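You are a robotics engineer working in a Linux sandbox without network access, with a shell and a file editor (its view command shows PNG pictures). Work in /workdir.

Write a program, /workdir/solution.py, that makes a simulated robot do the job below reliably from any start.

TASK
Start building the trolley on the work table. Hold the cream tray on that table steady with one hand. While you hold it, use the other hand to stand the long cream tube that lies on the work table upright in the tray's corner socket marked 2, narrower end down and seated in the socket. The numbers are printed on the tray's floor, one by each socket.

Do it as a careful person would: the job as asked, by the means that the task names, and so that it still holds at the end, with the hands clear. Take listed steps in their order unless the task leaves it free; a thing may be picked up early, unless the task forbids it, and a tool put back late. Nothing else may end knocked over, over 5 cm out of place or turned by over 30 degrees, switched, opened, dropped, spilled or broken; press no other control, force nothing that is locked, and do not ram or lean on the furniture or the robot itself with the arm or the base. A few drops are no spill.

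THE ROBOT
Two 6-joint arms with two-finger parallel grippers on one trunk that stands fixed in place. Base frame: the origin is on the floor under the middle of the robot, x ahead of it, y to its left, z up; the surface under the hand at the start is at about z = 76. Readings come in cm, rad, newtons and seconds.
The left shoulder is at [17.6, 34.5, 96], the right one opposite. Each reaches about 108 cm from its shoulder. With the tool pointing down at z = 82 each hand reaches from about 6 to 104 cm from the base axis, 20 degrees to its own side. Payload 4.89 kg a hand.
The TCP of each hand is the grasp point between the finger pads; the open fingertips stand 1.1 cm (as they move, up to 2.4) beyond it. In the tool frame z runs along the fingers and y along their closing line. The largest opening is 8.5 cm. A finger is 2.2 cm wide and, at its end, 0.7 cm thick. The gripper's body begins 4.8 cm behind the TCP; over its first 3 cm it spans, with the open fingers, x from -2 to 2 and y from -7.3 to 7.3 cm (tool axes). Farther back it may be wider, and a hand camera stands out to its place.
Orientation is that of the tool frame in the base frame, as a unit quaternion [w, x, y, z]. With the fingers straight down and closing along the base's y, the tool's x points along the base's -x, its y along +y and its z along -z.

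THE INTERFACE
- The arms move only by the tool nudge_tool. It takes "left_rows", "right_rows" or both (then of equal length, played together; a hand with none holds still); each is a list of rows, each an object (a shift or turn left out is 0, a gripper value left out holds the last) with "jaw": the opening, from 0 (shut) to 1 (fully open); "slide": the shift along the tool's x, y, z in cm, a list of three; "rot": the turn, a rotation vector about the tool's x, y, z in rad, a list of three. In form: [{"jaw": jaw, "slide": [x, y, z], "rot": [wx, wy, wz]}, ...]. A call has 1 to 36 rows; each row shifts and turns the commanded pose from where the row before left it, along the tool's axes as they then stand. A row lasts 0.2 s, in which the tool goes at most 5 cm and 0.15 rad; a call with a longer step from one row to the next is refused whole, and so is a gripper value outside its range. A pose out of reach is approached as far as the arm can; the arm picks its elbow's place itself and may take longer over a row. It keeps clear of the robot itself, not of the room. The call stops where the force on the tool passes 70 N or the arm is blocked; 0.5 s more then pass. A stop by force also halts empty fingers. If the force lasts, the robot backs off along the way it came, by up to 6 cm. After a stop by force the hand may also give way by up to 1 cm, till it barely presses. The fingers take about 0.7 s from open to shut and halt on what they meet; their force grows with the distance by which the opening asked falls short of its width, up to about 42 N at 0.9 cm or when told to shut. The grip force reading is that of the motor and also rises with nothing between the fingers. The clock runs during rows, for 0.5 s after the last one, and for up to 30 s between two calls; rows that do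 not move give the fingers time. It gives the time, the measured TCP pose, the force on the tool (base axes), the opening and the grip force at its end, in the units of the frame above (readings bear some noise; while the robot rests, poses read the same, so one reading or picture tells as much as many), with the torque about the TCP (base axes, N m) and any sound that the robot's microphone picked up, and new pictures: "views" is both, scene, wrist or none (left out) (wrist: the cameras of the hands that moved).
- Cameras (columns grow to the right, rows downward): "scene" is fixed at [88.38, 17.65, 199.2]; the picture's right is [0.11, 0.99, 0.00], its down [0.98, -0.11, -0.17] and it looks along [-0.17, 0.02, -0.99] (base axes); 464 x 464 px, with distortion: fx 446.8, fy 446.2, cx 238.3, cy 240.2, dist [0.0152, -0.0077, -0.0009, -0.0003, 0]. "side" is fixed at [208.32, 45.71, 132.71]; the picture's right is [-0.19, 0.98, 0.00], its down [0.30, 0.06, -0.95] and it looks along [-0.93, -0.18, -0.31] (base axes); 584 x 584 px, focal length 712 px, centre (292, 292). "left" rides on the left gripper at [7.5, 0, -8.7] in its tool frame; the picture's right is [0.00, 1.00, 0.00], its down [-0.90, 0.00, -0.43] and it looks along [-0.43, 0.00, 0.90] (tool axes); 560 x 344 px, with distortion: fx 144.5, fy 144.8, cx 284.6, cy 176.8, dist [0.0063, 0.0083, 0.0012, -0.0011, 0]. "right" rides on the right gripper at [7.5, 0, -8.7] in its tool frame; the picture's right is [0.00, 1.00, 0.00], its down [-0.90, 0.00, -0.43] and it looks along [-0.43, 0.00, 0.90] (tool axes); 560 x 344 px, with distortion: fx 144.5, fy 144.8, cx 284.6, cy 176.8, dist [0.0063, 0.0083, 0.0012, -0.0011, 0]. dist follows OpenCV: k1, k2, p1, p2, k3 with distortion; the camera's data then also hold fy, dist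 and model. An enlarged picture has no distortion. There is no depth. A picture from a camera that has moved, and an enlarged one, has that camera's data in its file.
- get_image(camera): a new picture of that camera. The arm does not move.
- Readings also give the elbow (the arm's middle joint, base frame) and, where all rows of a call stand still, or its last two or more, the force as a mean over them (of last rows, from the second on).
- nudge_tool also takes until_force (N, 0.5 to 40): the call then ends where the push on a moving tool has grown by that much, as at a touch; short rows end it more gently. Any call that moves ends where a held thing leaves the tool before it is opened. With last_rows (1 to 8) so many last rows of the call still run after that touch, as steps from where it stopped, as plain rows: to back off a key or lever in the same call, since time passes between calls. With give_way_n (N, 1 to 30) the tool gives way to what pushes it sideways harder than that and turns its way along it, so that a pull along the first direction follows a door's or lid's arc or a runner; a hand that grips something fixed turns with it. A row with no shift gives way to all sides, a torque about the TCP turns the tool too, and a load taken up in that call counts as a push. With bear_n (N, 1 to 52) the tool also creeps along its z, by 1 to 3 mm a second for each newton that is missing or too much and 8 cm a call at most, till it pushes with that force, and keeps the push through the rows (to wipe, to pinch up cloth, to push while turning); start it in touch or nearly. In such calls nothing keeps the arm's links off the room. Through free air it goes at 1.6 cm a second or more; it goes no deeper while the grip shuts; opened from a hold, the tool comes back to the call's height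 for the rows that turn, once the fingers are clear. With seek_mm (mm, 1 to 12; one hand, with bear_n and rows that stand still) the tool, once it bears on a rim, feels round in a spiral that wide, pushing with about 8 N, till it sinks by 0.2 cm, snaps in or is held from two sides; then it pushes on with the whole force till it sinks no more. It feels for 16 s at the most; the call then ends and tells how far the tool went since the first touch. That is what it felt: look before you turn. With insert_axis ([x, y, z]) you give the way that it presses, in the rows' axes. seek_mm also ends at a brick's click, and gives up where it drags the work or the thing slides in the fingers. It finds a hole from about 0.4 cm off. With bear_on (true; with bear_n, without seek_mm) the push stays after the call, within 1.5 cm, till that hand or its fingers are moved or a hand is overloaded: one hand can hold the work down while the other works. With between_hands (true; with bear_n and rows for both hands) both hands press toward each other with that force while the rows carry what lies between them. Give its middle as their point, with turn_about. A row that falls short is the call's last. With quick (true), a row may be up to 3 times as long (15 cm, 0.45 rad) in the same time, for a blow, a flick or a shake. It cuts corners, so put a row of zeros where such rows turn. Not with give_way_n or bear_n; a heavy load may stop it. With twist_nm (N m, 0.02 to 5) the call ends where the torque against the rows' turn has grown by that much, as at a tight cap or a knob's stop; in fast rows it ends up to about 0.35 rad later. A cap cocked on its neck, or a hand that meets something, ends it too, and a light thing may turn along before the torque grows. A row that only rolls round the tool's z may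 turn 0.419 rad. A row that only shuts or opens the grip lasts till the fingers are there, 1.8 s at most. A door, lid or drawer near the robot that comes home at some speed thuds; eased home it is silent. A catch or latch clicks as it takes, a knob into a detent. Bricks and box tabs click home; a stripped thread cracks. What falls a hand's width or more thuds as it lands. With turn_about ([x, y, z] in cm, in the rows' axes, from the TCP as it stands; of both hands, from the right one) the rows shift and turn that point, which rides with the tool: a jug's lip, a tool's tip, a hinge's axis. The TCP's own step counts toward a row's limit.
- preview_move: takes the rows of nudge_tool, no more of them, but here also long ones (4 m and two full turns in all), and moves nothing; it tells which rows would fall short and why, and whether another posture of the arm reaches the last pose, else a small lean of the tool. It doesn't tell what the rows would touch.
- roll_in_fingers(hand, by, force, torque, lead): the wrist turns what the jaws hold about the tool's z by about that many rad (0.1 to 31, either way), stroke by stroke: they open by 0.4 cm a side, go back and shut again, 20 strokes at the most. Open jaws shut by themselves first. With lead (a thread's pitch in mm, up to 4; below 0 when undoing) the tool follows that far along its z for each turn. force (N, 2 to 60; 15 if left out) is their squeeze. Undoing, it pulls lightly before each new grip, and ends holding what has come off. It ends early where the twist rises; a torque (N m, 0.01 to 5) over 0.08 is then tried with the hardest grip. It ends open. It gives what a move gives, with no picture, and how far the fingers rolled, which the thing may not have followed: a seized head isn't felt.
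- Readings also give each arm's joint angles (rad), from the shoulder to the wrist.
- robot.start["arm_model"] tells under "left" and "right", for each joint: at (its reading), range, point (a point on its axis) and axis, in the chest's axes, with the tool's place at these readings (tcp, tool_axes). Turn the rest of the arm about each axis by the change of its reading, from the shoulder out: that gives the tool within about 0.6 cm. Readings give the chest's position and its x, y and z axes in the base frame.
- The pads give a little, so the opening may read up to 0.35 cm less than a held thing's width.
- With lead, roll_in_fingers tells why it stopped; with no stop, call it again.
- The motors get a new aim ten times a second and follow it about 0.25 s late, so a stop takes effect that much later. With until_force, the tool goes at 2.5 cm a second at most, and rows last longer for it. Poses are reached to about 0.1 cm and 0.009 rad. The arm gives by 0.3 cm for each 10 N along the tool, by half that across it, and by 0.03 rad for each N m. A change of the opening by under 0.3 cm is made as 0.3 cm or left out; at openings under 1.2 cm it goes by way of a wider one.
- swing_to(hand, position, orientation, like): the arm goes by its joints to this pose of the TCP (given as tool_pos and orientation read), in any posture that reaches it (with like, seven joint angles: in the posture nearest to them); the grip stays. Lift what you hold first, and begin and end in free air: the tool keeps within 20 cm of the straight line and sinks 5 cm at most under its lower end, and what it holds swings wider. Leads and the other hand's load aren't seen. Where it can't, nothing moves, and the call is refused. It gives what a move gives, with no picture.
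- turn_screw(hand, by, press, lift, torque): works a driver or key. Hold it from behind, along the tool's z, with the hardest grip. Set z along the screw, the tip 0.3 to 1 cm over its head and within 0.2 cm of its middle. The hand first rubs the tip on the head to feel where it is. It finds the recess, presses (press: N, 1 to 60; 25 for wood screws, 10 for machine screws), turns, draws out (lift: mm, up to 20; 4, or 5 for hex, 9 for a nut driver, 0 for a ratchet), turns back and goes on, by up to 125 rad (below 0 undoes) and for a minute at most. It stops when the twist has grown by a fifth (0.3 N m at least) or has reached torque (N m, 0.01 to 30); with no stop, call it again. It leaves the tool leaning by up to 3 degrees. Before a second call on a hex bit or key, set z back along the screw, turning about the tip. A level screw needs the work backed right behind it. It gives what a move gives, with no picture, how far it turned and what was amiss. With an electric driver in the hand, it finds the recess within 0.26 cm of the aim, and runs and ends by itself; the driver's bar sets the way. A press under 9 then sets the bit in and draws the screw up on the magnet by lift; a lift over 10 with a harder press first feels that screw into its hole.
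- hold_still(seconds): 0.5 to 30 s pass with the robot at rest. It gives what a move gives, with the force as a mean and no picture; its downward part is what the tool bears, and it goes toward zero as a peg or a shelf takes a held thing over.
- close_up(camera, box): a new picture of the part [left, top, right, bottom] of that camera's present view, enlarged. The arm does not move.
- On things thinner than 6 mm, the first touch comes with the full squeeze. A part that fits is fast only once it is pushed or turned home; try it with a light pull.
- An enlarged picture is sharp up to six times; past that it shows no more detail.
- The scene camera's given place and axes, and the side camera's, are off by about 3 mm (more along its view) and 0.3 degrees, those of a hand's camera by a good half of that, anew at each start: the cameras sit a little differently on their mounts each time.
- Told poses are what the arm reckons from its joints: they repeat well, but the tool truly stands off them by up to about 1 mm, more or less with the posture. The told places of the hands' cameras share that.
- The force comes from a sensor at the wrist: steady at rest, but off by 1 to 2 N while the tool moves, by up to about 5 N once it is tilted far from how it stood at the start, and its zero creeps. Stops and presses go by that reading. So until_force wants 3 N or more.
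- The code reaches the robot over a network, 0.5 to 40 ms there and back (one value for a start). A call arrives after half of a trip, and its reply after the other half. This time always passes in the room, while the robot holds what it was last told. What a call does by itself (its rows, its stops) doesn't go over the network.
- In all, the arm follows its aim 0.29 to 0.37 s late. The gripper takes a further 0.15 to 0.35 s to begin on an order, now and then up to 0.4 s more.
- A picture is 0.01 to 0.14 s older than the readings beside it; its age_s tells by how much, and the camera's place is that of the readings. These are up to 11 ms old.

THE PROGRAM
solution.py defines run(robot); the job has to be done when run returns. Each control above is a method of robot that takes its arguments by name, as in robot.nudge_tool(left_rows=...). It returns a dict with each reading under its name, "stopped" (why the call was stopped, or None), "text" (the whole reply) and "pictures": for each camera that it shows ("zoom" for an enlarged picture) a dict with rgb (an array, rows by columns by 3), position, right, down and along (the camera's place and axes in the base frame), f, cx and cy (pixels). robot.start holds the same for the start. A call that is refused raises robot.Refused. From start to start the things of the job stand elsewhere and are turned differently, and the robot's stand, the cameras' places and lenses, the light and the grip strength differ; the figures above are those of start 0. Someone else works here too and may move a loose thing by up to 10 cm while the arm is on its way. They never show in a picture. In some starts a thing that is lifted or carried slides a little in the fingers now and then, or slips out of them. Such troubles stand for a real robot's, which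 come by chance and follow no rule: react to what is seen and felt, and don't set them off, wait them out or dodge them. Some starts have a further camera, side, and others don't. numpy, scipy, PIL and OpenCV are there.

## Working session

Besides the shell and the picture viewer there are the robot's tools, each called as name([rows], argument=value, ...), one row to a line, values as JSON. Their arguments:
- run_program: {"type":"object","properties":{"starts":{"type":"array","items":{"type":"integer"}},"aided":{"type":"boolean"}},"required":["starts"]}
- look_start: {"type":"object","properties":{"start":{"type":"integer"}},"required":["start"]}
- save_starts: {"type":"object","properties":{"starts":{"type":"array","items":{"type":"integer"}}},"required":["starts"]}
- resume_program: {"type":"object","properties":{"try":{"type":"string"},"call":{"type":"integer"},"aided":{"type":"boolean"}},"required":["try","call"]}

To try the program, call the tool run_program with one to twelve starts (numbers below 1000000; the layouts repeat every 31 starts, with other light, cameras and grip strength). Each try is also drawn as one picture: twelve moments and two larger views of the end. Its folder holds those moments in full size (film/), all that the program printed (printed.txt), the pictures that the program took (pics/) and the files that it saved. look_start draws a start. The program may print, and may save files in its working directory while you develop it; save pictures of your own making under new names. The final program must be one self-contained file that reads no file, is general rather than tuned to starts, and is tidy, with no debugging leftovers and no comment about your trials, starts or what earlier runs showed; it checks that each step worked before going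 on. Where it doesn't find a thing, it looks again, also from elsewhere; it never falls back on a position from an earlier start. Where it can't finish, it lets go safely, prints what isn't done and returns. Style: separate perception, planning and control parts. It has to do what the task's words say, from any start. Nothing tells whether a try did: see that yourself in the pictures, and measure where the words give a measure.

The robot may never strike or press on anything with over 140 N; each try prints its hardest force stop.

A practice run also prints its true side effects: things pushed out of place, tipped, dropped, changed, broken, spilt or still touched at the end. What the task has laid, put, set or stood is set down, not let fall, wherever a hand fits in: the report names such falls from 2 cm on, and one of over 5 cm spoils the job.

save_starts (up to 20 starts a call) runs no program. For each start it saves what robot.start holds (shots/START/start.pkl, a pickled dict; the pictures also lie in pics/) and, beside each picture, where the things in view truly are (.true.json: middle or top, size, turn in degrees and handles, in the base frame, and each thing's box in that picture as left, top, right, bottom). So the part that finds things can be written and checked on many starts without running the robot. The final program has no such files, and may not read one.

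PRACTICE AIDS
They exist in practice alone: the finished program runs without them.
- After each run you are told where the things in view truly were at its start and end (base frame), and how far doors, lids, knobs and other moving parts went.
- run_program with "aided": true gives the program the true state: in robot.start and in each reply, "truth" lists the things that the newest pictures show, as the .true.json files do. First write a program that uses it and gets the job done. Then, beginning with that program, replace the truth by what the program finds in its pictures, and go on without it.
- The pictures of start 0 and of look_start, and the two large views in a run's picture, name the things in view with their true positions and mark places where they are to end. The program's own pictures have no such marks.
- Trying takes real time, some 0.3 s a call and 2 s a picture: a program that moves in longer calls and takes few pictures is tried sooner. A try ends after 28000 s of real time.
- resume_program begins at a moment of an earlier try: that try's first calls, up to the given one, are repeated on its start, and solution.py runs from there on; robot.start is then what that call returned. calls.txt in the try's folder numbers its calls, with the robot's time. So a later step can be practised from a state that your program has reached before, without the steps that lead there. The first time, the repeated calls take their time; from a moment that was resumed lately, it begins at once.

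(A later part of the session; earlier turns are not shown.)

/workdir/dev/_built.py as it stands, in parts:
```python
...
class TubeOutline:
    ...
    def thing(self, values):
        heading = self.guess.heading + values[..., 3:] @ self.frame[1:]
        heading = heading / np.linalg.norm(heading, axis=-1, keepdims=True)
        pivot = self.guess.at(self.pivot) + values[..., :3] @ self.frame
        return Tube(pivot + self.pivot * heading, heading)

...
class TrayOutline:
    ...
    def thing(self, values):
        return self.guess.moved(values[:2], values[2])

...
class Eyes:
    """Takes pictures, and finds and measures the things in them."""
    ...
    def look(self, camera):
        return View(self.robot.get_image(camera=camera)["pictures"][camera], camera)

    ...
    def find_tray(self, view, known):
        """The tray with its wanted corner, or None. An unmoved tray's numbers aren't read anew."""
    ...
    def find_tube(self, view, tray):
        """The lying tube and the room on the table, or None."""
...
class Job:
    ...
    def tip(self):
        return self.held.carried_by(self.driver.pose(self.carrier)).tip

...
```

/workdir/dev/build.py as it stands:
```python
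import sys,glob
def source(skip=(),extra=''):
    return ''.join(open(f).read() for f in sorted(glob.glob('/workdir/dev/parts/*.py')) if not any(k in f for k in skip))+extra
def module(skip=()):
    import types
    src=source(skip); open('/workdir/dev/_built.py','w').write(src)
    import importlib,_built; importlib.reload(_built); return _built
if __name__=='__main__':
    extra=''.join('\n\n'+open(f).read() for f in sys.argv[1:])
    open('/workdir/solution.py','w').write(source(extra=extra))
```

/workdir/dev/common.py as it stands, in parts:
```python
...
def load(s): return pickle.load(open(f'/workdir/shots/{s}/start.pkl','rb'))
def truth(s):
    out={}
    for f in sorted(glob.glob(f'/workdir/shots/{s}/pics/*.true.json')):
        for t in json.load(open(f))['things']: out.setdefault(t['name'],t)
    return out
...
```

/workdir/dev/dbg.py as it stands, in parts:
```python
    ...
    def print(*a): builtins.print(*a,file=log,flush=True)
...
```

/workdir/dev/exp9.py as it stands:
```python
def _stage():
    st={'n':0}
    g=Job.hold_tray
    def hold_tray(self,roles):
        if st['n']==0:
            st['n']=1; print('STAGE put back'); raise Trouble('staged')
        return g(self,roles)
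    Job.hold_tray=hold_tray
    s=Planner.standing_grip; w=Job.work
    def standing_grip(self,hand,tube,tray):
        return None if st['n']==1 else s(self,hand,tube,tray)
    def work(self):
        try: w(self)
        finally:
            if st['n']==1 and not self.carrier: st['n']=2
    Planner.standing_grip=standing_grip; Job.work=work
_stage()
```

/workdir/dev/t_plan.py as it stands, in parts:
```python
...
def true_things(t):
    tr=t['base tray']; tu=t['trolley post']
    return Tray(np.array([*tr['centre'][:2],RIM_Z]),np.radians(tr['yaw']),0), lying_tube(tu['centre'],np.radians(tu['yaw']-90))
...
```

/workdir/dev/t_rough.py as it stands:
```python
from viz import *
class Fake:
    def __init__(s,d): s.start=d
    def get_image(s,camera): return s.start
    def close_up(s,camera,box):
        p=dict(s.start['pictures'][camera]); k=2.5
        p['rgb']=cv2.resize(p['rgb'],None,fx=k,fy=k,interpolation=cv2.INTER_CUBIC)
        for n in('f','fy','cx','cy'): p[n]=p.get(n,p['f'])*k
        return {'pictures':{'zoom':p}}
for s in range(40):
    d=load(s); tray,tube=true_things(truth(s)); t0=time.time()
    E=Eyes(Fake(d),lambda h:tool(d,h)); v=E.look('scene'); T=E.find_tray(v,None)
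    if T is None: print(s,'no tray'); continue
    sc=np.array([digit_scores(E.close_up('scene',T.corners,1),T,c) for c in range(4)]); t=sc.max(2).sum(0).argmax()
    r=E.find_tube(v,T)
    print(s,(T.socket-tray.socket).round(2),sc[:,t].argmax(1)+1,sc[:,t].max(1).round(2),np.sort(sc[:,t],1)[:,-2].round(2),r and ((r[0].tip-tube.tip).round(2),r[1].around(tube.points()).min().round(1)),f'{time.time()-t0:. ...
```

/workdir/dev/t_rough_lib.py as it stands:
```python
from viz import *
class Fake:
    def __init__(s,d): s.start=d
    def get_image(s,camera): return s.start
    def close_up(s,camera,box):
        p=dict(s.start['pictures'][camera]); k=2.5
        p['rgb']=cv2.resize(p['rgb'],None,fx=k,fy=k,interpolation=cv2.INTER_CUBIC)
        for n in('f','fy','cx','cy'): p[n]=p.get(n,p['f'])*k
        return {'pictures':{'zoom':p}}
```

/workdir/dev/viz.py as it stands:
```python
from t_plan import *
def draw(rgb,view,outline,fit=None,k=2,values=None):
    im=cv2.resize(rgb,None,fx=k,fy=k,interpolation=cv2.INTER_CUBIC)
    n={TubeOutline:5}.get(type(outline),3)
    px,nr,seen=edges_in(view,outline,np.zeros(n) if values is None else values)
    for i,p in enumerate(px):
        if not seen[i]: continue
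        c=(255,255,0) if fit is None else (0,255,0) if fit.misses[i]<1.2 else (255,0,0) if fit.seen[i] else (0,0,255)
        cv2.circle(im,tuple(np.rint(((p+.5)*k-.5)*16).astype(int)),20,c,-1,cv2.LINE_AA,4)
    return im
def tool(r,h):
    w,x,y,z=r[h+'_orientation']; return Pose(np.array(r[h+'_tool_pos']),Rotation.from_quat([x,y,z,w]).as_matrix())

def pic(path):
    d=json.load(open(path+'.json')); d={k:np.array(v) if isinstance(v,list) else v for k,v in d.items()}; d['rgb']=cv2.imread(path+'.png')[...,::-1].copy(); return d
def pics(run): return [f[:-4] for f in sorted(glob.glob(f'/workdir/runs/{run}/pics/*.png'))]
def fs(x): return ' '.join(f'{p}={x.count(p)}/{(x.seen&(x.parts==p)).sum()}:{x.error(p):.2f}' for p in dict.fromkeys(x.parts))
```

View /tmp/a.png

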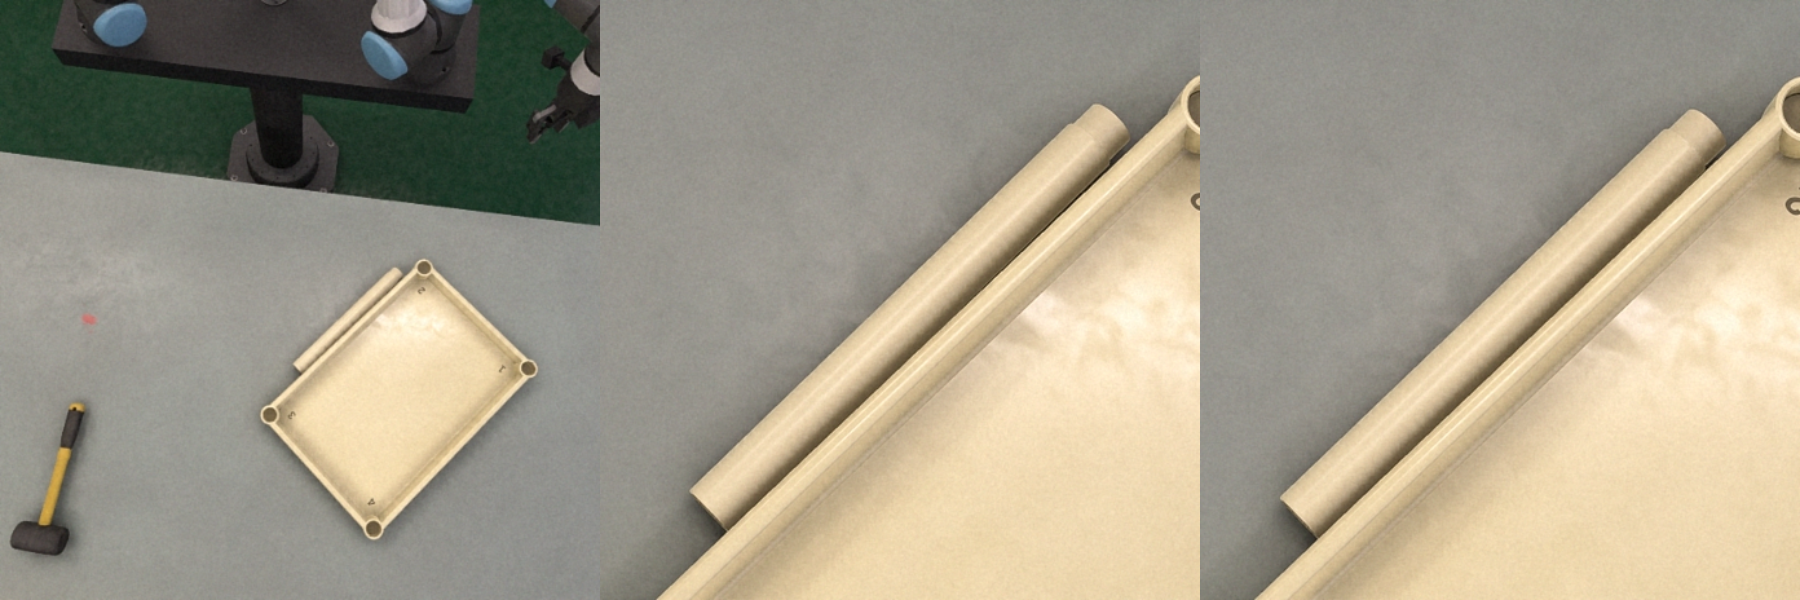

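```bash
cd /workdir/dev; awk 'length>100' parts/*.py; python build.py dbg.py exp9.py; python -c "import ast;ast.parse(open('/workdir/solution.py').read())"; cat summ.py; timeout 500 python t_rough.py 2>&1 | cut -c1-200 | tail -42
```

```text
import glob,re,sys,collections
tot=collections.Counter()
for f in sorted(sum((glob.glob(f'/workdir/runs/{a}*/log.txt') for a in sys.argv[1:]),[])):
    L=[l for l in open(f).read().split('\n') if l]; ev=[]; top=''; last=''; prev=''
    for i,l in enumerate(L):
        if l.startswith(('stand ','take ','roll ','lay ')): top=l.split()[0]; ev+= ['ROLL'] if top=='roll' else ['relay'] if top=='lay' else []
        if '|' in l: last=l
        if l.strip().startswith(('learn_from','put_back')): ev.append(l.split()[0].upper())
        if l.startswith(('Trying','Trouble')):
            m=re.search(r'n=(\d+).*row (\d+).*the held',last)
            if m and 'held thing' in l:
                e='slip:lift' if 'was stopped' in l else f'slip:{top}{m[2]}/{m[1]}'
                tot['slip:lift' if 'lift' in e else 'slip:lay' if top=='lay' else 'slip:stand%d'%(int(m[2])*3//(int(m[1])+1))]+=1
            else: e='{'+l.split(': ')[1][:36]+'}'; tot[e]+=1
            ev.append(e)
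    print(f.split('/')[3],'OK' if L[-1].startswith('The tube stands') else 'FAIL',' '.join(ev))
for k,v in tot.most_common(): print(v,k)
0 [ 0.04 -0.19  0.  ] [4 1 2 3] [0.93 0.87 0.91 0.95] [0.54 0.63 0.75 0.72] (array([-0.  , -0.21,  0.  ]), np.float64(10.6)) 4.1
1 [0.3  0.38 0.  ] [2 3 4 1] [0.93 0.92 0.87 0.9 ] [0.74 0.74 0.57 0.61] (array([0.25, 0.25, 0.  ]), np.float64(9.8)) 4.1
2 [-0.01 -0.41  0.  ] [2 3 4 1] [0.86 0.81 0.78 0.85] [0.66 0.72 0.62 0.66] (array([ 0.26, -0.53,  0.  ]), np.float64(10.9)) 4.1
3 [-0.18 -0.06  0.  ] [2 3 4 1] [0.82 0.86 0.84 0.87] [0.68 0.77 0.55 0.64] (array([0.03, 0.13, 0.  ]), np.float64(10.1)) 4.0
4 [ 0.9  -0.08  0.  ] [2 3 4 1] [0.9  0.88 0.89 0.87] [0.74 0.77 0.61 0.64] (array([0.84, 0.31, 0.  ]), np.float64(10.0)) 3.8
5 [ 0.61 -0.23  0.  ] [4 1 2 4] [0.85 0.89 0.87 0.48] [0.53 0.69 0.7  0.31] (array([ 0.45, -0.34,  0.  ]), np.float64(9.4)) 4.1
6 [ 0.24 -0.    0.  ] [2 3 4 1] [0.94 0.86 0.89 0.85] [0.73 0.79 0.6  0.66] (array([ 0.31, -0.46,  0.  ]), np.float64(10.9)) 4.0
7 [-0.08 -0.11  0.  ] [4 1 2 3] [0.91 0.91 0.89 0.86] [0.6  0.68 0.74 0.75] (array([-0.19, -0.79,  0.  ]), np.float64(10.8)) 4.1
8 [-1.35  0.    0.  ] [2 3 4 1] [0.89 0.79 0.85 0.9 ] [0.74 0.71 0.61 0.66] (array([-1.35, -0.47,  0.  ]), np.float64(11.0)) 4.0
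9 [-0.34  0.55  0.  ] [4 1 2 3] [0.89 0.88 0.86 0.88] [0.6  0.67 0.72 0.75] (array([-0.32,  0.44,  0.  ]), np.float64(10.1)) 4.2
10 [-0.03 -0.07  0.  ] [2 1 4 1] [0.95 0.27 0.93 0.91] [0.78 0.2  0.6  0.7 ] (array([-0.33,  0.32,  0.  ]), np.float64(3.6)) 4.1
11 [0.12 0.49 0.  ] [4 1 2 3] [0.85 0.82 0.85 0.86] [0.61 0.65 0.69 0.78] (array([-0.06,  0.5 ,  0.  ]), np.float64(10.0)) 3.9
12 [-0.16 -0.22  0.  ] [4 1 2 3] [0.94 0.44 0.89 0.94] [0.56 0.42 0.7  0.75] (array([-0.  , -0.39,  0.  ]), np.float64(10.4)) 3.8
13 [ 0.82 -0.04  0.  ] [4 1 2 3] [0.92 0.92 0.9  0.91] [0.6  0.7  0.76 0.76] (array([ 0.84, -0.08,  0.  ]), np.float64(9.4)) 3.8
14 [-0.67  0.12  0.  ] [2 1 4 1] [0.82 0.76 0.8  0.79] [0.75 0.75 0.64 0.66] (array([-0.54, -0.47,  0.  ]), np.float64(4.5)) 4.2
15 [0.86 0.06 0.  ] [2 3 4 1] [0.87 0.87 0.81 0.89] [0.72 0.69 0.56 0.68] None 4.8
16 [0.63 0.42 0.  ] [2 3 3 1] [0.86 0.9  0.4  0.91] [0.67 0.75 0.37 0.64] (array([0.22, 0.3 , 0.  ]), np.float64(4.6)) 4.3
17 [-0.56 -0.16  0.  ] [2 3 4 1] [0.91 0.87 0.86 0.88] [0.73 0.75 0.62 0.65] (array([-0.52,  0.17,  0.  ]), np.float64(10.3)) 4.2
18 [-0.39  0.1   0.  ] [2 3 4 1] [0.85 0.79 0.88 0.85] [0.72 0.74 0.64 0.65] (array([-0.38, -0.  ,  0.  ]), np.float64(10.6)) 4.3
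19 [-0.29 -0.04  0.  ] [2 3 4 1] [0.94 0.86 0.87 0.93] [0.79 0.74 0.63 0.7 ] (array([-0.25, -0.28,  0.  ]), np.float64(10.1)) 4.5
20 no tray
21 [-0.74 -0.58  0.  ] [2 1 4 1] [0.93 0.64 0.86 0.91] [0.77 0.56 0.62 0.69] (array([-1.06, -0.13,  0.  ]), np.float64(4.6)) 4.5
22 [0.88 0.68 0.  ] [2 3 4 1] [0.9  0.85 0.88 0.92] [0.72 0.71 0.58 0.66] (array([0.27, 0.98, 0.  ]), np.float64(9.5)) 4.4
23 [ 0.01 -0.79  0.  ] [2 3 4 1] [0.95 0.93 0.9  0.87] [0.74 0.75 0.61 0.64] (array([-0.01, -0.71,  0.  ]), np.float64(10.1)) 4.5
24 [-0.12  0.25  0.  ] [2 3 4 1] [0.92 0.92 0.29 0.91] [0.75 0.77 0.29 0.67] (array([-0.34,  0.12,  0.  ]), np.float64(10.3)) 4.4
25 [0.12 0.29 0.  ] [2 3 4 1] [0.85 0.85 0.91 0.89] [0.65 0.8  0.57 0.7 ] None 5.4
26 [-0.66 -0.38  0.  ] [4 1 2 3] [0.91 0.91 0.84 0.9 ] [0.6  0.69 0.69 0.79] (array([-0.57, -0.34,  0.  ]), np.float64(10.1)) 4.8
27 [-0.2   0.52  0.  ] [4 1 2 3] [0.92 0.87 0.83 0.84] [0.57 0.63 0.68 0.76] (array([-0.52,  0.46,  0.  ]), np.float64(10.3)) 4.5
28 [-0.02  0.47  0.  ] [4 1 2 3] [0.93 0.91 0.92 0.93] [0.59 0.71 0.75 0.77] (array([-0.22,  0.06,  0.  ]), np.float64(10.4)) 4.3
29 [-0.18 -0.17  0.  ] [2 3 4 1] [0.85 0.88 0.91 0.83] [0.71 0.78 0.62 0.64] (array([-0.46,  0.06,  0.  ]), np.float64(3.2)) 4.5
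30 [-0.45 -0.32  0.  ] [2 1 4 1] [0.79 0.74 0.83 0.82] [0.67 0.69 0.59 0.64] (array([-0.32, -0.22,  0.  ]), np.float64(10.8)) 4.5
31 [0.38 0.67 0.  ] [4 1 2 1] [0.92 0.93 0.95 0.  ] [0.62 0.69 0.79 0.  ] (array([0.42, 1.18, 0.  ]), np.float64(8.7)) 4.5
32 [-0.03 -0.45  0.  ] [2 3 4 1] [0.87 0.8  0.83 0.85] [0.72 0.75 0.56 0.67] (array([ 0.01, -0.67,  0.  ]), np.float64(11.2)) 4.4
33 [-0.2  -0.08  0.  ] [2 3 4 1] [0.82 0.8  0.86 0.85] [0.68 0.7  0.64 0.67] (array([-0.51, -0.19,  0.  ]), np.float64(10.8)) 4.3
34 [0.13 0.34 0.  ] [2 3 4 1] [0.8  0.79 0.84 0.86] [0.68 0.78 0.53 0.64] (array([0.28, 0.37, 0.  ]), np.float64(10.0)) 4.5
35 [0.59 0.15 0.  ] [2 3 4 1] [0.9  0.86 0.87 0.9 ] [0.73 0.77 0.56 0.66] (array([0.5 , 0.69, 0.  ]), np.float64(9.8)) 4.4
36 [0.79 0.31 0.  ] [4 1 2 3] [0.88 0.88 0.9  0.88] [0.57 0.67 0.72 0.81] (array([0.79, 0.22, 0.  ]), np.float64(9.8)) 4.3
37 [0.38 0.56 0.  ] [2 3 4 1] [0.9  0.83 0.84 0.86] [0.73 0.79 0.6  0.67] (array([0.4 , 0.28, 0.  ]), np.float64(10.0)) 4.2
38 [0.2  0.06 0.  ] [4 1 2 3] [0.89 0.85 0.89 0.9 ] [0.59 0.64 0.73 0.74] (array([-0.03, -0.01,  0.  ]), np.float64(8.6)) 4.2
39 [0.36 0.38 0.  ] [2 1 4 1] [0.84 0.73 0.84 0.86] [0.71 0.69 0.54 0.64] (array([0.26, 0.02, 0.  ]), np.float64(10.4)) 4.0
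```

run_program(starts=[30,25,61,56,13,27,3,16], aided=true)

```text
start 30: the program ran to its end; ended at 254 s after 118 calls; force stops 0; side effects: none; picture: runs/035_start30/film.png
truly, at the start (base frame, cm): base tray middle [84.8, 27.1, 78.3], turned 135.0 degrees; trolley post middle [75.2, -20.1, 77.7], turned -124.0 degrees; base tray socket number 2 top [90.7, 56.5, 78.5], turned 135.0 degrees
truly, at the end (base frame, cm): base tray middle [84.7, 27.0, 78.3], turned 135.0 degrees; trolley post middle [90.5, 56.4, 95.5], turned 73.0 degrees; base tray socket number 2 top [90.5, 56.4, 78.5], turned 135.0 degrees
STAGE put back

start 25: the program ran to its end; ended at 215 s after 103 calls; force stops 0; side effects: none; picture: runs/035_start25/film.png
truly, at the start (base frame, cm): base tray middle [69.3, 21.5, 78.3], turned 111.0 degrees; trolley post middle [50.2, -30.1, 77.7], turned -124.0 degrees; base tray socket number 2 top [86.7, 45.9, 78.5], turned 111.0 degrees
truly, at the end (base frame, cm): base tray middle [69.0, 21.3, 78.3], turned 111.0 degrees; trolley post middle [86.5, 45.7, 95.5], turned 16.0 degrees; base tray socket number 2 top [86.5, 45.7, 78.5], turned 111.0 degrees
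STAGE put back

start 61: the program ran to its end; ended at 226 s after 104 calls; force stops 0; side effects: none; picture: runs/035_start61/film.png
truly, at the start (base frame, cm): base tray middle [84.8, 27.1, 78.3], turned 135.0 degrees; trolley post middle [75.2, -20.1, 77.7], turned -124.0 degrees; base tray socket number 2 top [90.7, 56.5, 78.5], turned 135.0 degrees
truly, at the end (base frame, cm): base tray middle [84.7, 27.0, 78.3], turned 135.0 degrees; trolley post middle [90.6, 56.4, 95.5], turned -1.0 degrees; base tray socket number 2 top [90.6, 56.4, 78.5], turned 135.0 degrees
STAGE put back

start 56: the program ran to its end; ended at 219 s after 104 calls; force stops 0; side effects: none; picture: runs/035_start56/film.png
truly, at the start (base frame, cm): base tray middle [69.3, 21.5, 78.3], turned 111.0 degrees; trolley post middle [50.2, -30.1, 77.7], turned -124.0 degrees; base tray socket number 2 top [86.7, 45.9, 78.5], turned 111.0 degrees
truly, at the end (base frame, cm): base tray middle [69.2, 21.4, 78.3], turned 111.0 degrees; trolley post middle [86.5, 45.9, 95.5], turned 2.0 degrees; base tray socket number 2 top [86.5, 45.9, 78.5], turned 111.0 degrees
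STAGE put back

start 13: the program ran to its end; ended at 266 s after 130 calls; force stops 0; side effects: none; picture: runs/035_start13/film.png
truly, at the start (base frame, cm): base tray middle [74.5, 30.5, 78.3], turned -159.0 degrees; trolley post middle [70.2, -15.1, 77.7], turned -124.0 degrees; base tray socket number 2 top [50.3, 48.1, 78.5], turned -159.0 degrees
truly, at the end (base frame, cm): base tray middle [74.2, 30.6, 78.3], turned -160.0 degrees; trolley post middle [50.0, 48.3, 95.5], turned -35.0 degrees; base tray socket number 2 top [50.0, 48.3, 78.5], turned -160.0 degrees
STAGE put back

start 27: the program ran to its end; ended at 335 s after 165 calls; force stops 0; side effects: none; picture: runs/035_start27/film.png
truly, at the start (base frame, cm): base tray middle [89.9, 30.2, 78.3], turned -155.0 degrees; trolley post middle [80.2, -15.1, 77.7], turned -124.0 degrees; base tray socket number 2 top [64.4, 46.0, 78.5], turned -155.0 degrees
truly, at the end (base frame, cm): base tray middle [89.9, 30.2, 78.3], turned -155.0 degrees; trolley post middle [64.5, 46.0, 95.5], turned 82.0 degrees; base tray socket number 2 top [64.5, 46.0, 78.5], turned -155.0 degrees
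STAGE put back

start 3: the program ran to its end; ended at 258 s after 121 calls; force stops 0; side effects: none; picture: runs/035_start3/film.png
truly, at the start (base frame, cm): base tray middle [87.2, 34.8, 78.3], turned 159.0 degrees; trolley post middle [75.2, -10.1, 77.7], turned -124.0 degrees; base tray socket number 2 top [80.7, 64.0, 78.5], turned 159.0 degrees
truly, at the end (base frame, cm): base tray middle [87.2, 34.8, 78.3], turned 159.0 degrees; trolley post middle [80.8, 64.0, 95.5], turned 7.0 degrees; base tray socket number 2 top [80.8, 64.0, 78.5], turned 159.0 degrees
STAGE put back

start 16: the program ran to its end; ended at 209 s after 99 calls; force stops 0; side effects: none; picture: runs/035_start16/film.png
truly, at the start (base frame, cm): base tray middle [72.5, 27.2, 78.3], turned 14.0 degrees; trolley post middle [50.2, -20.1, 77.7], turned -124.0 degrees; base tray socket number 2 top [94.7, 7.1, 78.5], turned 14.0 degrees
truly, at the end (base frame, cm): base tray middle [72.4, 27.3, 78.3], turned 15.0 degrees; trolley post middle [94.7, 7.3, 95.5], turned -18.0 degrees; base tray socket number 2 top [94.7, 7.3, 78.5], turned 15.0 degrees
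STAGE put back
```

```bash
cd /workdir/dev; python summ.py 035; grep -c "find_tube -> None" ../runs/035*/log.txt; python - <<'E'
from t_rough_lib import *
g=S.refine
def rf(*a,**k):
    r=g(*a,**k)
    if isinstance(r.thing,Tube): print('  ',r.thing.tip.round(1),r.thing.heading.round(2),fs(r))
    return r
S.refine=rf
for s in (15,25):
    d=load(s); tray,tube=true_things(truth(s)); print(s,tube.tip.round(1))
    E=Eyes(Fake(d),lambda h:tool(d,h)); v=E.look('scene'); T=E.find_tray(v,None)
    E.find_tube(v,T)
E
python build.py dbg.py
```

```text
035_start13 OK {the tube is no longer where it was s} slip:lift {staged.} PUT_BACK slip:stand11/28 slip:lift relay
035_start16 OK slip:lift {staged.} PUT_BACK relay
035_start25 OK relay {staged.} PUT_BACK relay
035_start27 OK slip:lift slip:lift {staged.} PUT_BACK relay {the tube has slid too far in the lef} PUT_BACK slip:stand20/20 slip:stand7/16
035_start3 OK relay {staged.} PUT_BACK relay
035_start30 OK relay {the tube is no longer where it was s} {staged.} PUT_BACK relay
035_start56 OK relay {staged.} PUT_BACK relay
035_start61 OK relay {staged.} PUT_BACK relay
8 {staged.}
5 slip:lift
2 {the tube is no longer where it was s}
2 slip:stand1
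1 {the tube has slid too far in the lef}
1 slip:stand2
../runs/035_start13/log.txt:0
../runs/035_start16/log.txt:0
../runs/035_start25/log.txt:0
../runs/035_start27/log.txt:1
../runs/035_start3/log.txt:4
../runs/035_start30/log.txt:0
../runs/035_start56/log.txt:0
../runs/035_start61/log.txt:0
15 [ 36.1 -20.6  77.8]
   [ 36.7 -20.5  77.7] [-0.83  0.56  0.  ] body=50/88:0.96 spigot=5/12:1.22 collar=12/12:0.19 tip=3/11:1.39 butt=11/11:0.14
   [ 36.7 -20.5  77.7] [-0.83  0.56  0.  ] body=50/88:0.96 spigot=5/12:1.22 collar=12/12:0.19 tip=3/11:1.39 butt=11/11:0.14
   [ 65.  -39.5  77.7] [ 0.83 -0.56 -0.  ] body=50/88:0.98 spigot=2/12:1.51 collar=7/12:1.11 tip=11/11:0.20 butt=5/11:1.30
   [ 49.2 -28.9  77.8] [-0.83  0.56  0.  ] body=50/88:0.97 spigot=6/12:1.40 collar=0/12:2.00 tip=10/11:0.44 butt=0/11:2.00
   [ 49.2 -28.9  77.8] [-0.83  0.56  0.  ] body=50/88:0.97 spigot=6/12:1.40 collar=0/12:2.00 tip=10/11:0.44 butt=0/11:2.00
   [ 77.4 -47.9  77.7] [ 0.83 -0.56 -0.  ] body=50/88:0.96 spigot=0/12:2.00 collar=7/12:1.09 tip=0/11:2.00 butt=10/11:0.48
25 [ 36.1 -20.6  77.8]
   [ 36.  -20.1  77.4] [-0.83  0.56  0.  ] body=58/88:0.79 spigot=8/12:0.84 collar=12/12:0.12 tip=11/11:0.19 butt=11/11:0.25
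   [ 36.  -20.1  77.3] [-0.83  0.56  0.  ] body=58/88:0.79 spigot=8/12:0.84 collar=12/12:0.11 tip=11/11:0.09 butt=11/11:0.20
   [ 64.1 -39.2  77.3] [ 0.83 -0.56 -0.  ] body=51/88:0.99 spigot=5/12:1.56 collar=9/12:0.86 tip=11/11:0.14 butt=9/11:0.42
   [ 49.1 -28.9  77.8] [-0.83  0.56  0.  ] body=48/88:0.98 spigot=2/12:1.58 collar=0/12:2.00 tip=8/11:0.87 butt=0/11:2.00
   [ 49.1 -28.9  77.8] [-0.83  0.56  0.  ] body=48/88:0.98 spigot=2/12:1.60 collar=0/12:2.00 tip=8/11:0.87 butt=0/11:2.00
   [ 80.6 -50.5  77.7] [ 0.82 -0.57 -0.  ] body=36/88:1.23 spigot=0/8:1.99 collar=12/12:0.14 tip=6/7:0.62 butt=0/11:2.00
```

run_program(starts=[225,226,227,228,229,230,231,232,233,234,235,236])

```text
start 225: the program ran to its end; ended at 231 s after 111 calls; force stops 0; side effects: none; picture: runs/036_start225/film.png
truly, at the start (base frame, cm): base tray middle [80.5, 39.8, 78.3], turned 122.0 degrees; trolley post middle [80.2, -15.1, 77.7], turned -124.0 degrees; base tray socket number 2 top [92.8, 67.1, 78.5], turned 122.0 degrees
truly, at the end (base frame, cm): base tray middle [80.6, 39.9, 78.3], turned 123.0 degrees; trolley post middle [92.8, 67.3, 95.5], turned -149.0 degrees; base tray socket number 2 top [92.8, 67.3, 78.5], turned 123.0 degrees

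start 226: the program ran to its end; ended at 88 s after 43 calls; force stops 0; side effects: none; picture: runs/036_start226/film.png
truly, at the start (base frame, cm): base tray middle [102.5, 20.8, 78.3], turned -113.0 degrees; trolley post middle [75.2, -20.1, 77.7], turned -124.0 degrees; base tray socket number 2 top [73.0, 15.5, 78.5], turned -113.0 degrees
truly, at the end (base frame, cm): base tray middle [102.2, 20.9, 78.3], turned -113.0 degrees; trolley post middle [72.8, 15.6, 95.5], turned 24.0 degrees; base tray socket number 2 top [72.8, 15.6, 78.5], turned -113.0 degrees

start 227: the program ran to its end; ended at 212 s after 119 calls; force stops 0; side effects: none; picture: runs/036_start227/film.png
truly, at the start (base frame, cm): base tray middle [66.7, 20.5, 78.3], turned 74.0 degrees; trolley post middle [50.2, -30.1, 77.7], turned -124.0 degrees; base tray socket number 2 top [95.3, 29.3, 78.5], turned 74.0 degrees
truly, at the end (base frame, cm): base tray middle [66.4, 19.9, 78.3], turned 74.0 degrees; trolley post middle [94.9, 29.1, 95.5], turned 133.0 degrees; base tray socket number 2 top [94.9, 29.1, 78.5], turned 74.0 degrees

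start 228: the program ran to its end; ended at 122 s after 66 calls; force stops 0; side effects: none; picture: runs/036_start228/film.png
truly, at the start (base frame, cm): base tray middle [90.3, 41.1, 78.3], turned -47.0 degrees; trolley post middle [75.2, -15.1, 77.7], turned -124.0 degrees; base tray socket number 2 top [83.5, 11.9, 78.5], turned -47.0 degrees
truly, at the end (base frame, cm): base tray middle [90.3, 41.1, 78.3], turned -47.0 degrees; trolley post middle [83.4, 11.9, 95.5], turned 32.0 degrees; base tray socket number 2 top [83.4, 11.9, 78.5], turned -47.0 degrees

start 229: the program ran to its end; ended at 78 s after 41 calls; force stops 0; side effects: none; picture: runs/036_start229/film.png
truly, at the start (base frame, cm): base tray middle [75.8, 35.6, 78.3], turned -65.0 degrees; trolley post middle [75.2, -15.1, 77.7], turned -124.0 degrees; base tray socket number 2 top [59.9, 10.2, 78.5], turned -65.0 degrees
truly, at the end (base frame, cm): base tray middle [75.6, 35.8, 78.3], turned -66.0 degrees; trolley post middle [59.7, 10.5, 95.5], turned 28.0 degrees; base tray socket number 2 top [59.7, 10.5, 78.5], turned -66.0 degrees

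start 230: the program ran to its end; ended at 88 s after 42 calls; force stops 0; side effects: none; picture: runs/036_start230/film.png
truly, at the start (base frame, cm): base tray middle [74.5, 30.5, 78.3], turned -159.0 degrees; trolley post middle [70.2, -15.1, 77.7], turned -124.0 degrees; base tray socket number 2 top [50.3, 48.1, 78.5], turned -159.0 degrees
truly, at the end (base frame, cm): base tray middle [74.5, 30.5, 78.3], turned -159.0 degrees; trolley post middle [50.2, 48.1, 95.5], turned 55.0 degrees; base tray socket number 2 top [50.2, 48.1, 78.5], turned -159.0 degrees

start 231: the program ran to its end; ended at 187 s after 91 calls; force stops 0; side effects: none; picture: runs/036_start231/film.png
truly, at the start (base frame, cm): base tray middle [65.9, 18.8, 78.3], turned 76.0 degrees; trolley post middle [50.2, -30.1, 77.7], turned -124.0 degrees; base tray socket number 2 top [94.1, 28.8, 78.5], turned 76.0 degrees
truly, at the end (base frame, cm): base tray middle [65.8, 18.7, 78.3], turned 76.0 degrees; trolley post middle [94.0, 28.8, 95.5], turned -109.0 degrees; base tray socket number 2 top [94.0, 28.8, 78.5], turned 76.0 degrees

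start 232: the program ran to its end; ended at 279 s after 144 calls; force stops 0; side effects: none; picture: runs/036_start232/film.png
truly, at the start (base frame, cm): base tray middle [63.5, 16.4, 78.3], turned 100.0 degrees; trolley post middle [50.2, -30.1, 77.7], turned -124.0 degrees; base tray socket number 2 top [85.3, 37.0, 78.5], turned 100.0 degrees
truly, at the end (base frame, cm): base tray middle [63.5, 16.2, 78.3], turned 100.0 degrees; trolley post middle [85.2, 36.8, 95.5], turned -23.0 degrees; base tray socket number 2 top [85.2, 36.8, 78.5], turned 100.0 degrees

start 233: the program ran to its end; ended at 83 s after 41 calls; force stops 0; side effects: none; picture: runs/036_start233/film.png
truly, at the start (base frame, cm): base tray middle [72.5, 27.2, 78.3], turned 14.0 degrees; trolley post middle [50.2, -20.1, 77.7], turned -124.0 degrees; base tray socket number 2 top [94.7, 7.1, 78.5], turned 14.0 degrees
truly, at the end (base frame, cm): base tray middle [72.4, 27.4, 78.3], turned 14.0 degrees; trolley post middle [94.6, 7.3, 95.5], turned 13.0 degrees; base tray socket number 2 top [94.6, 7.3, 78.5], turned 14.0 degrees

start 234: the program ran to its end; ended at 136 s after 60 calls; force stops 0; side effects: none; picture: runs/036_start234/film.png
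truly, at the start (base frame, cm): base tray middle [78.5, 46.1, 78.3], turned 33.0 degrees; trolley post middle [75.2, -10.1, 77.7], turned -124.0 degrees; base tray socket number 2 top [105.9, 34.0, 78.5], turned 33.0 degrees
truly, at the end (base frame, cm): base tray middle [78.5, 46.0, 78.3], turned 32.0 degrees; trolley post middle [105.8, 33.7, 95.5], turned -31.0 degrees; base tray socket number 2 top [105.8, 33.7, 78.5], turned 32.0 degrees

start 235: the program ran to its end; ended at 239 s after 110 calls; force stops 0; side effects: none; picture: runs/036_start235/film.png
truly, at the start (base frame, cm): base tray middle [84.2, 24.4, 78.3], turned 100.0 degrees; trolley post middle [80.2, -20.1, 77.7], turned -124.0 degrees; base tray socket number 2 top [105.9, 45.1, 78.5], turned 100.0 degrees
truly, at the end (base frame, cm): base tray middle [84.2, 24.4, 78.3], turned 100.0 degrees; trolley post middle [105.9, 45.1, 95.5], turned -38.0 degrees; base tray socket number 2 top [105.9, 45.1, 78.5], turned 100.0 degrees

start 236: the program ran to its end; ended at 201 s after 92 calls; force stops 0; side effects: none; picture: runs/036_start236/film.png
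truly, at the start (base frame, cm): base tray middle [94.5, 38.7, 78.3], turned 153.0 degrees; trolley post middle [80.2, -15.1, 77.7], turned -124.0 degrees; base tray socket number 2 top [91.0, 68.4, 78.5], turned 153.0 degrees
truly, at the end (base frame, cm): base tray middle [94.4, 38.7, 78.3], turned 153.0 degrees; trolley post middle [90.9, 68.4, 95.5], turned 1.0 degrees; base tray socket number 2 top [90.9, 68.4, 78.5], turned 153.0 degrees
```

```bash
cd /workdir/dev; python summ.py 036; grep -c "find_tube -> None" ../runs/036*/log.txt; cd ..; python - <<'E'
import re,glob
for run in ['035_start3','035_start27']:
    L=open(f'runs/{run}/log.txt').read().split('\n')
    i=next(k for k,l in enumerate(L) if 'find_tube -> None' in l)
    j=max(k for k in range(i) if L[k].startswith('survey'))
    e=next(k for k in range(i,len(L)) if 'find_tube -> (' in L[k])
    print(run); print('\n'.join(l[:200] for l in L[j+4:min(e+1,j+40)])); print(L[e])
E
```

```text
036_start225 OK relay slip:lift slip:stand10/23 relay {the left jaws read 0.5 cm, not the t}
036_start226 OK 
036_start227 OK {the tube is no longer where it was s} {the tube doesn't enter the socket.} PUT_BACK
036_start228 OK slip:lift LEARN_FROM_RIM
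036_start229 OK 
036_start230 OK 
036_start231 OK relay slip:lift slip:stand7/20
036_start232 OK slip:lift {the tube is no longer where it was s} slip:lift relay slip:lay9/9 slip:lift slip:lift slip:lift
036_start233 OK 
036_start234 OK relay
036_start235 OK slip:lift relay slip:lift slip:stand8/16 LEARN_FROM_RIM
036_start236 OK relay slip:lay5/10 slip:lift relay
11 slip:lift
3 slip:stand1
2 {the tube is no longer where it was s}
2 slip:lay
1 {the left jaws read 0.5 cm, not the t}
1 {the tube doesn't enter the socket.}
../runs/036_start225/log.txt:0
../runs/036_start226/log.txt:0
../runs/036_start227/log.txt:0
../runs/036_start228/log.txt:0
../runs/036_start229/log.txt:0
../runs/036_start230/log.txt:0
../runs/036_start231/log.txt:0
../runs/036_start232/log.txt:0
../runs/036_start233/log.txt:0
../runs/036_start234/log.txt:0
../runs/036_start235/log.txt:0
../runs/036_start236/log.txt:0
035_start3
  find_tray -> Tray([87.11 34.76],159.2,s=[80.58 63.99])
    # pic 19 scene f=1173
    refine -> Fit(Tube([79.64 52.23 78.87],[0.369 0.93  0.   ]) body=27/88:1.50 spigot=0/12:2.00 collar=6/12:1.14 tip=0/11:2.00 butt=5/11:1.25)
    refine -> Fit(Tube([78.75 48.22 81.31],[0.399 0.906 0.144]) body=31/88:1.42 spigot=0/12:2.00 collar=2/12:1.69 tip=0/11:2.00 butt=1/3:1.21)
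    refine -> Fit(Tube([65.57 17.22 78.07],[-0.378 -0.924 -0.049]) body=29/88:1.45 spigot=2/10:1.62 collar=6/12:1.29 tip=1/1:0.15 butt=0/11:1.86)
    # pic 20 scene f=1119
    refine -> Fit(Tube([89.45 65.34 82.45],[0.36  0.925 0.12 ]) body=56/88:0.89 spigot=0/12:2.00 collar=9/12:0.57 tip=0/11:2.00 butt=0/11:2.00)
    refine -> Fit(Tube([88.16 61.67 82.71],[0.366 0.915 0.169]) body=66/88:0.66 spigot=0/12:2.00 collar=5/5:0.10 tip=10/11:0.38 butt=0/0:2.00)
    refine -> Fit(Tube([75.83 30.4  77.8 ],[-0.36  -0.925 -0.12 ]) body=66/88:0.67 spigot=0/5:1.82 collar=0/12:2.00 tip=0/0:2.00 butt=10/11:0.53)
    refine -> Fit(Tube([88.12 61.86 82.17],[0.366 0.915 0.168]) body=66/88:0.61 spigot=0/12:2.00 collar=6/6:0.15 tip=10/11:0.38 butt=0/0:2.00)
    refine -> Fit(Tube([75.68 30.72 76.44],[-0.366 -0.915 -0.168]) body=65/88:0.64 spigot=0/7:1.96 collar=0/12:2.00 tip=0/0:2.00 butt=10/11:0.42)
  find_tube -> None
  # pic 21 scene f=356
    # pic 22 scene f=1173
    refine -> Fit(Tube([79.64 52.23 78.87],[0.369 0.93  0.   ]) body=27/88:1.50 spigot=0/12:2.00 collar=6/12:1.14 tip=0/11:2.00 butt=5/11:1.24)
    refine -> Fit(Tube([79.48 49.06 82.86],[0.413 0.88  0.236]) body=29/88:1.47 spigot=0/12:2.00 collar=9/12:0.72 tip=0/11:2.00 butt=3/11:1.55)
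    refine -> Fit(Tube([65.55 17.19 78.03],[-0.378 -0.924 -0.049]) body=29/88:1.44 spigot=2/10:1.60 collar=6/12:1.29 tip=1/1:0.02 butt=0/11:2.00)
    # pic 23 scene f=1119
    refine -> Fit(Tube([89.45 65.34 82.45],[0.36  0.925 0.12 ]) body=56/88:0.88 spigot=0/12:2.00 collar=9/12:0.55 tip=0/11:2.00 butt=0/11:2.00)
    refine -> Fit(Tube([88.16 61.67 82.72],[0.366 0.915 0.168]) body=66/88:0.65 spigot=0/12:2.00 collar=5/5:0.08 tip=10/11:0.38 butt=0/0:2.00)
    refine -> Fit(Tube([75.83 30.4  77.81],[-0.36  -0.925 -0.12 ]) body=65/88:0.69 spigot=0/5:1.81 collar=0/12:2.00 tip=0/0:2.00 butt=10/11:0.53)
    refine -> Fit(Tube([88.12 61.85 82.19],[0.366 0.915 0.168]) body=66/88:0.60 spigot=0/12:2.00 collar=6/6:0.13 tip=10/11:0.38 butt=0/0:2.00)
    refine -> Fit(Tube([75.68 30.71 76.48],[-0.366 -0.915 -0.168]) body=65/88:0.64 spigot=0/7:1.97 collar=0/12:2.00 tip=0/0:2.00 butt=10/11:0.42)
  find_tube -> None
  | t=123.2 left n=12 [60.03, 30.77, 117.98] F=[-0.3, -0.9, 0.5] w=8.51 g=0.0 
  # pic 24 left f=144
    # pic 25 left f=648
    refine -> Fit(Tube([84.47 53.9  78.72],[ 0.341  0.94  -0.002]) body=88/88:0.07 spigot=0/12:2.00 collar=0/12:1.88 tip=11/11:0.25 butt=10/11:0.27)
    refine -> Fit(Tube([84.48 53.9  78.72],[ 0.341  0.94  -0.002]) body=88/88:0.07 spigot=0/12:2.00 collar=0/12:1.88 tip=11/11:0.25 butt=10/11:0.27)
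    refine -> Fit(Tube([72.69 21.99 79.14],[-0.35  -0.937  0.019]) body=88/88:0.10 spigot=12/12:0.07 collar=12/12:0.16 tip=11/11:0.09 butt=10/11:0.28)
    refine -> Fit(Tube([72.71 21.98 79.1 ],[-0.349 -0.937  0.018]) body=88/88:0.10 spigot=12/12:0.07 collar=12/12:0.16 tip=11/11:0.09 butt=10/11:0.27)
    refine -> Fit(Tube([84.5  53.89 78.68],[ 0.349  0.937 -0.017]) body=88/88:0.13 spigot=0/12:2.00 collar=2/12:1.81 tip=11/11:0.30 butt=10/11:0.32)
  find_tube -> (Tube([72.79 21.81 78.86],[-0.34 -0.94  0.  ]), Room)
  find_tube -> (Tube([72.79 21.81 78.86],[-0.34 -0.94  0.  ]), Room)
035_start27
  find_tray -> Tray([89.53 30.46],24.5,s=[64.16 46.39])
    # pic 43 scene f=1117
    refine -> Fit(Tube([79.   39.46 78.68],[-0.863  0.506  0.   ]) body=87/88:0.11 spigot=0/12:1.92 collar=0/12:2.00 tip=10/11:0.34 butt=11/11:0.04)
    refine -> Fit(Tube([79.03 39.58 78.17],[-0.857  0.513 -0.043]) body=88/88:0.14 spigot=0/12:1.98 collar=5/12:1.50 tip=10/11:0.71 butt=11/11:0.14)
    refine -> Fit(Tube([107.67  21.73  82.57],[ 0.814 -0.532  0.232]) body=88/88:0.33 spigot=12/12:0.58 collar=12/12:0.54 tip=10/11:0.56 butt=0/11:2.00)
    refine -> Fit(Tube([79.02 39.55 78.31],[-0.857  0.513 -0.042]) body=88/88:0.16 spigot=0/12:1.96 collar=5/12:1.49 tip=10/11:0.42 butt=11/11:0.12)
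    refine -> Fit(Tube([108.2   22.15  79.51],[ 0.858 -0.513  0.042]) body=88/88:0.12 spigot=12/12:0.08 collar=9/12:0.57 tip=11/11:0.11 butt=9/11:0.52)
  find_tube -> None
  # pic 44 scene f=364
    # pic 45 scene f=1117
    refine -> Fit(Tube([79.   39.46 78.68],[-0.863  0.506  0.   ]) body=87/88:0.11 spigot=0/12:1.93 collar=0/12:2.00 tip=10/11:0.37 butt=11/11:0.03)
    refine -> Fit(Tube([79.13 38.45 82.62],[-0.862  0.449  0.235]) body=88/88:0.32 spigot=3/12:1.45 collar=0/12:1.54 tip=0/11:1.97 butt=11/11:0.55)
    refine -> Fit(Tube([107.67  21.73  82.57],[ 0.814 -0.532  0.233]) body=88/88:0.33 spigot=12/12:0.58 collar=12/12:0.54 tip=11/11:0.56 butt=0/11:2.00)
    refine -> Fit(Tube([107.7   21.79  82.25],[ 0.815 -0.532  0.231]) body=88/88:0.32 spigot=12/12:0.53 collar=12/12:0.57 tip=10/11:0.56 butt=0/11:2.00)
    refine -> Fit(Tube([79.98 39.9  74.47],[-0.814  0.533 -0.232]) body=88/88:0.32 spigot=0/12:2.00 collar=6/12:1.14 tip=0/11:2.00 butt=11/11:0.54)
  find_tube -> (Tube([109.    21.82  78.86],[ 0.862 -0.506  0.   ]), Room)
  find_tube -> (Tube([109.    21.82  78.86],[ 0.862 -0.506  0.   ]), Room)
```

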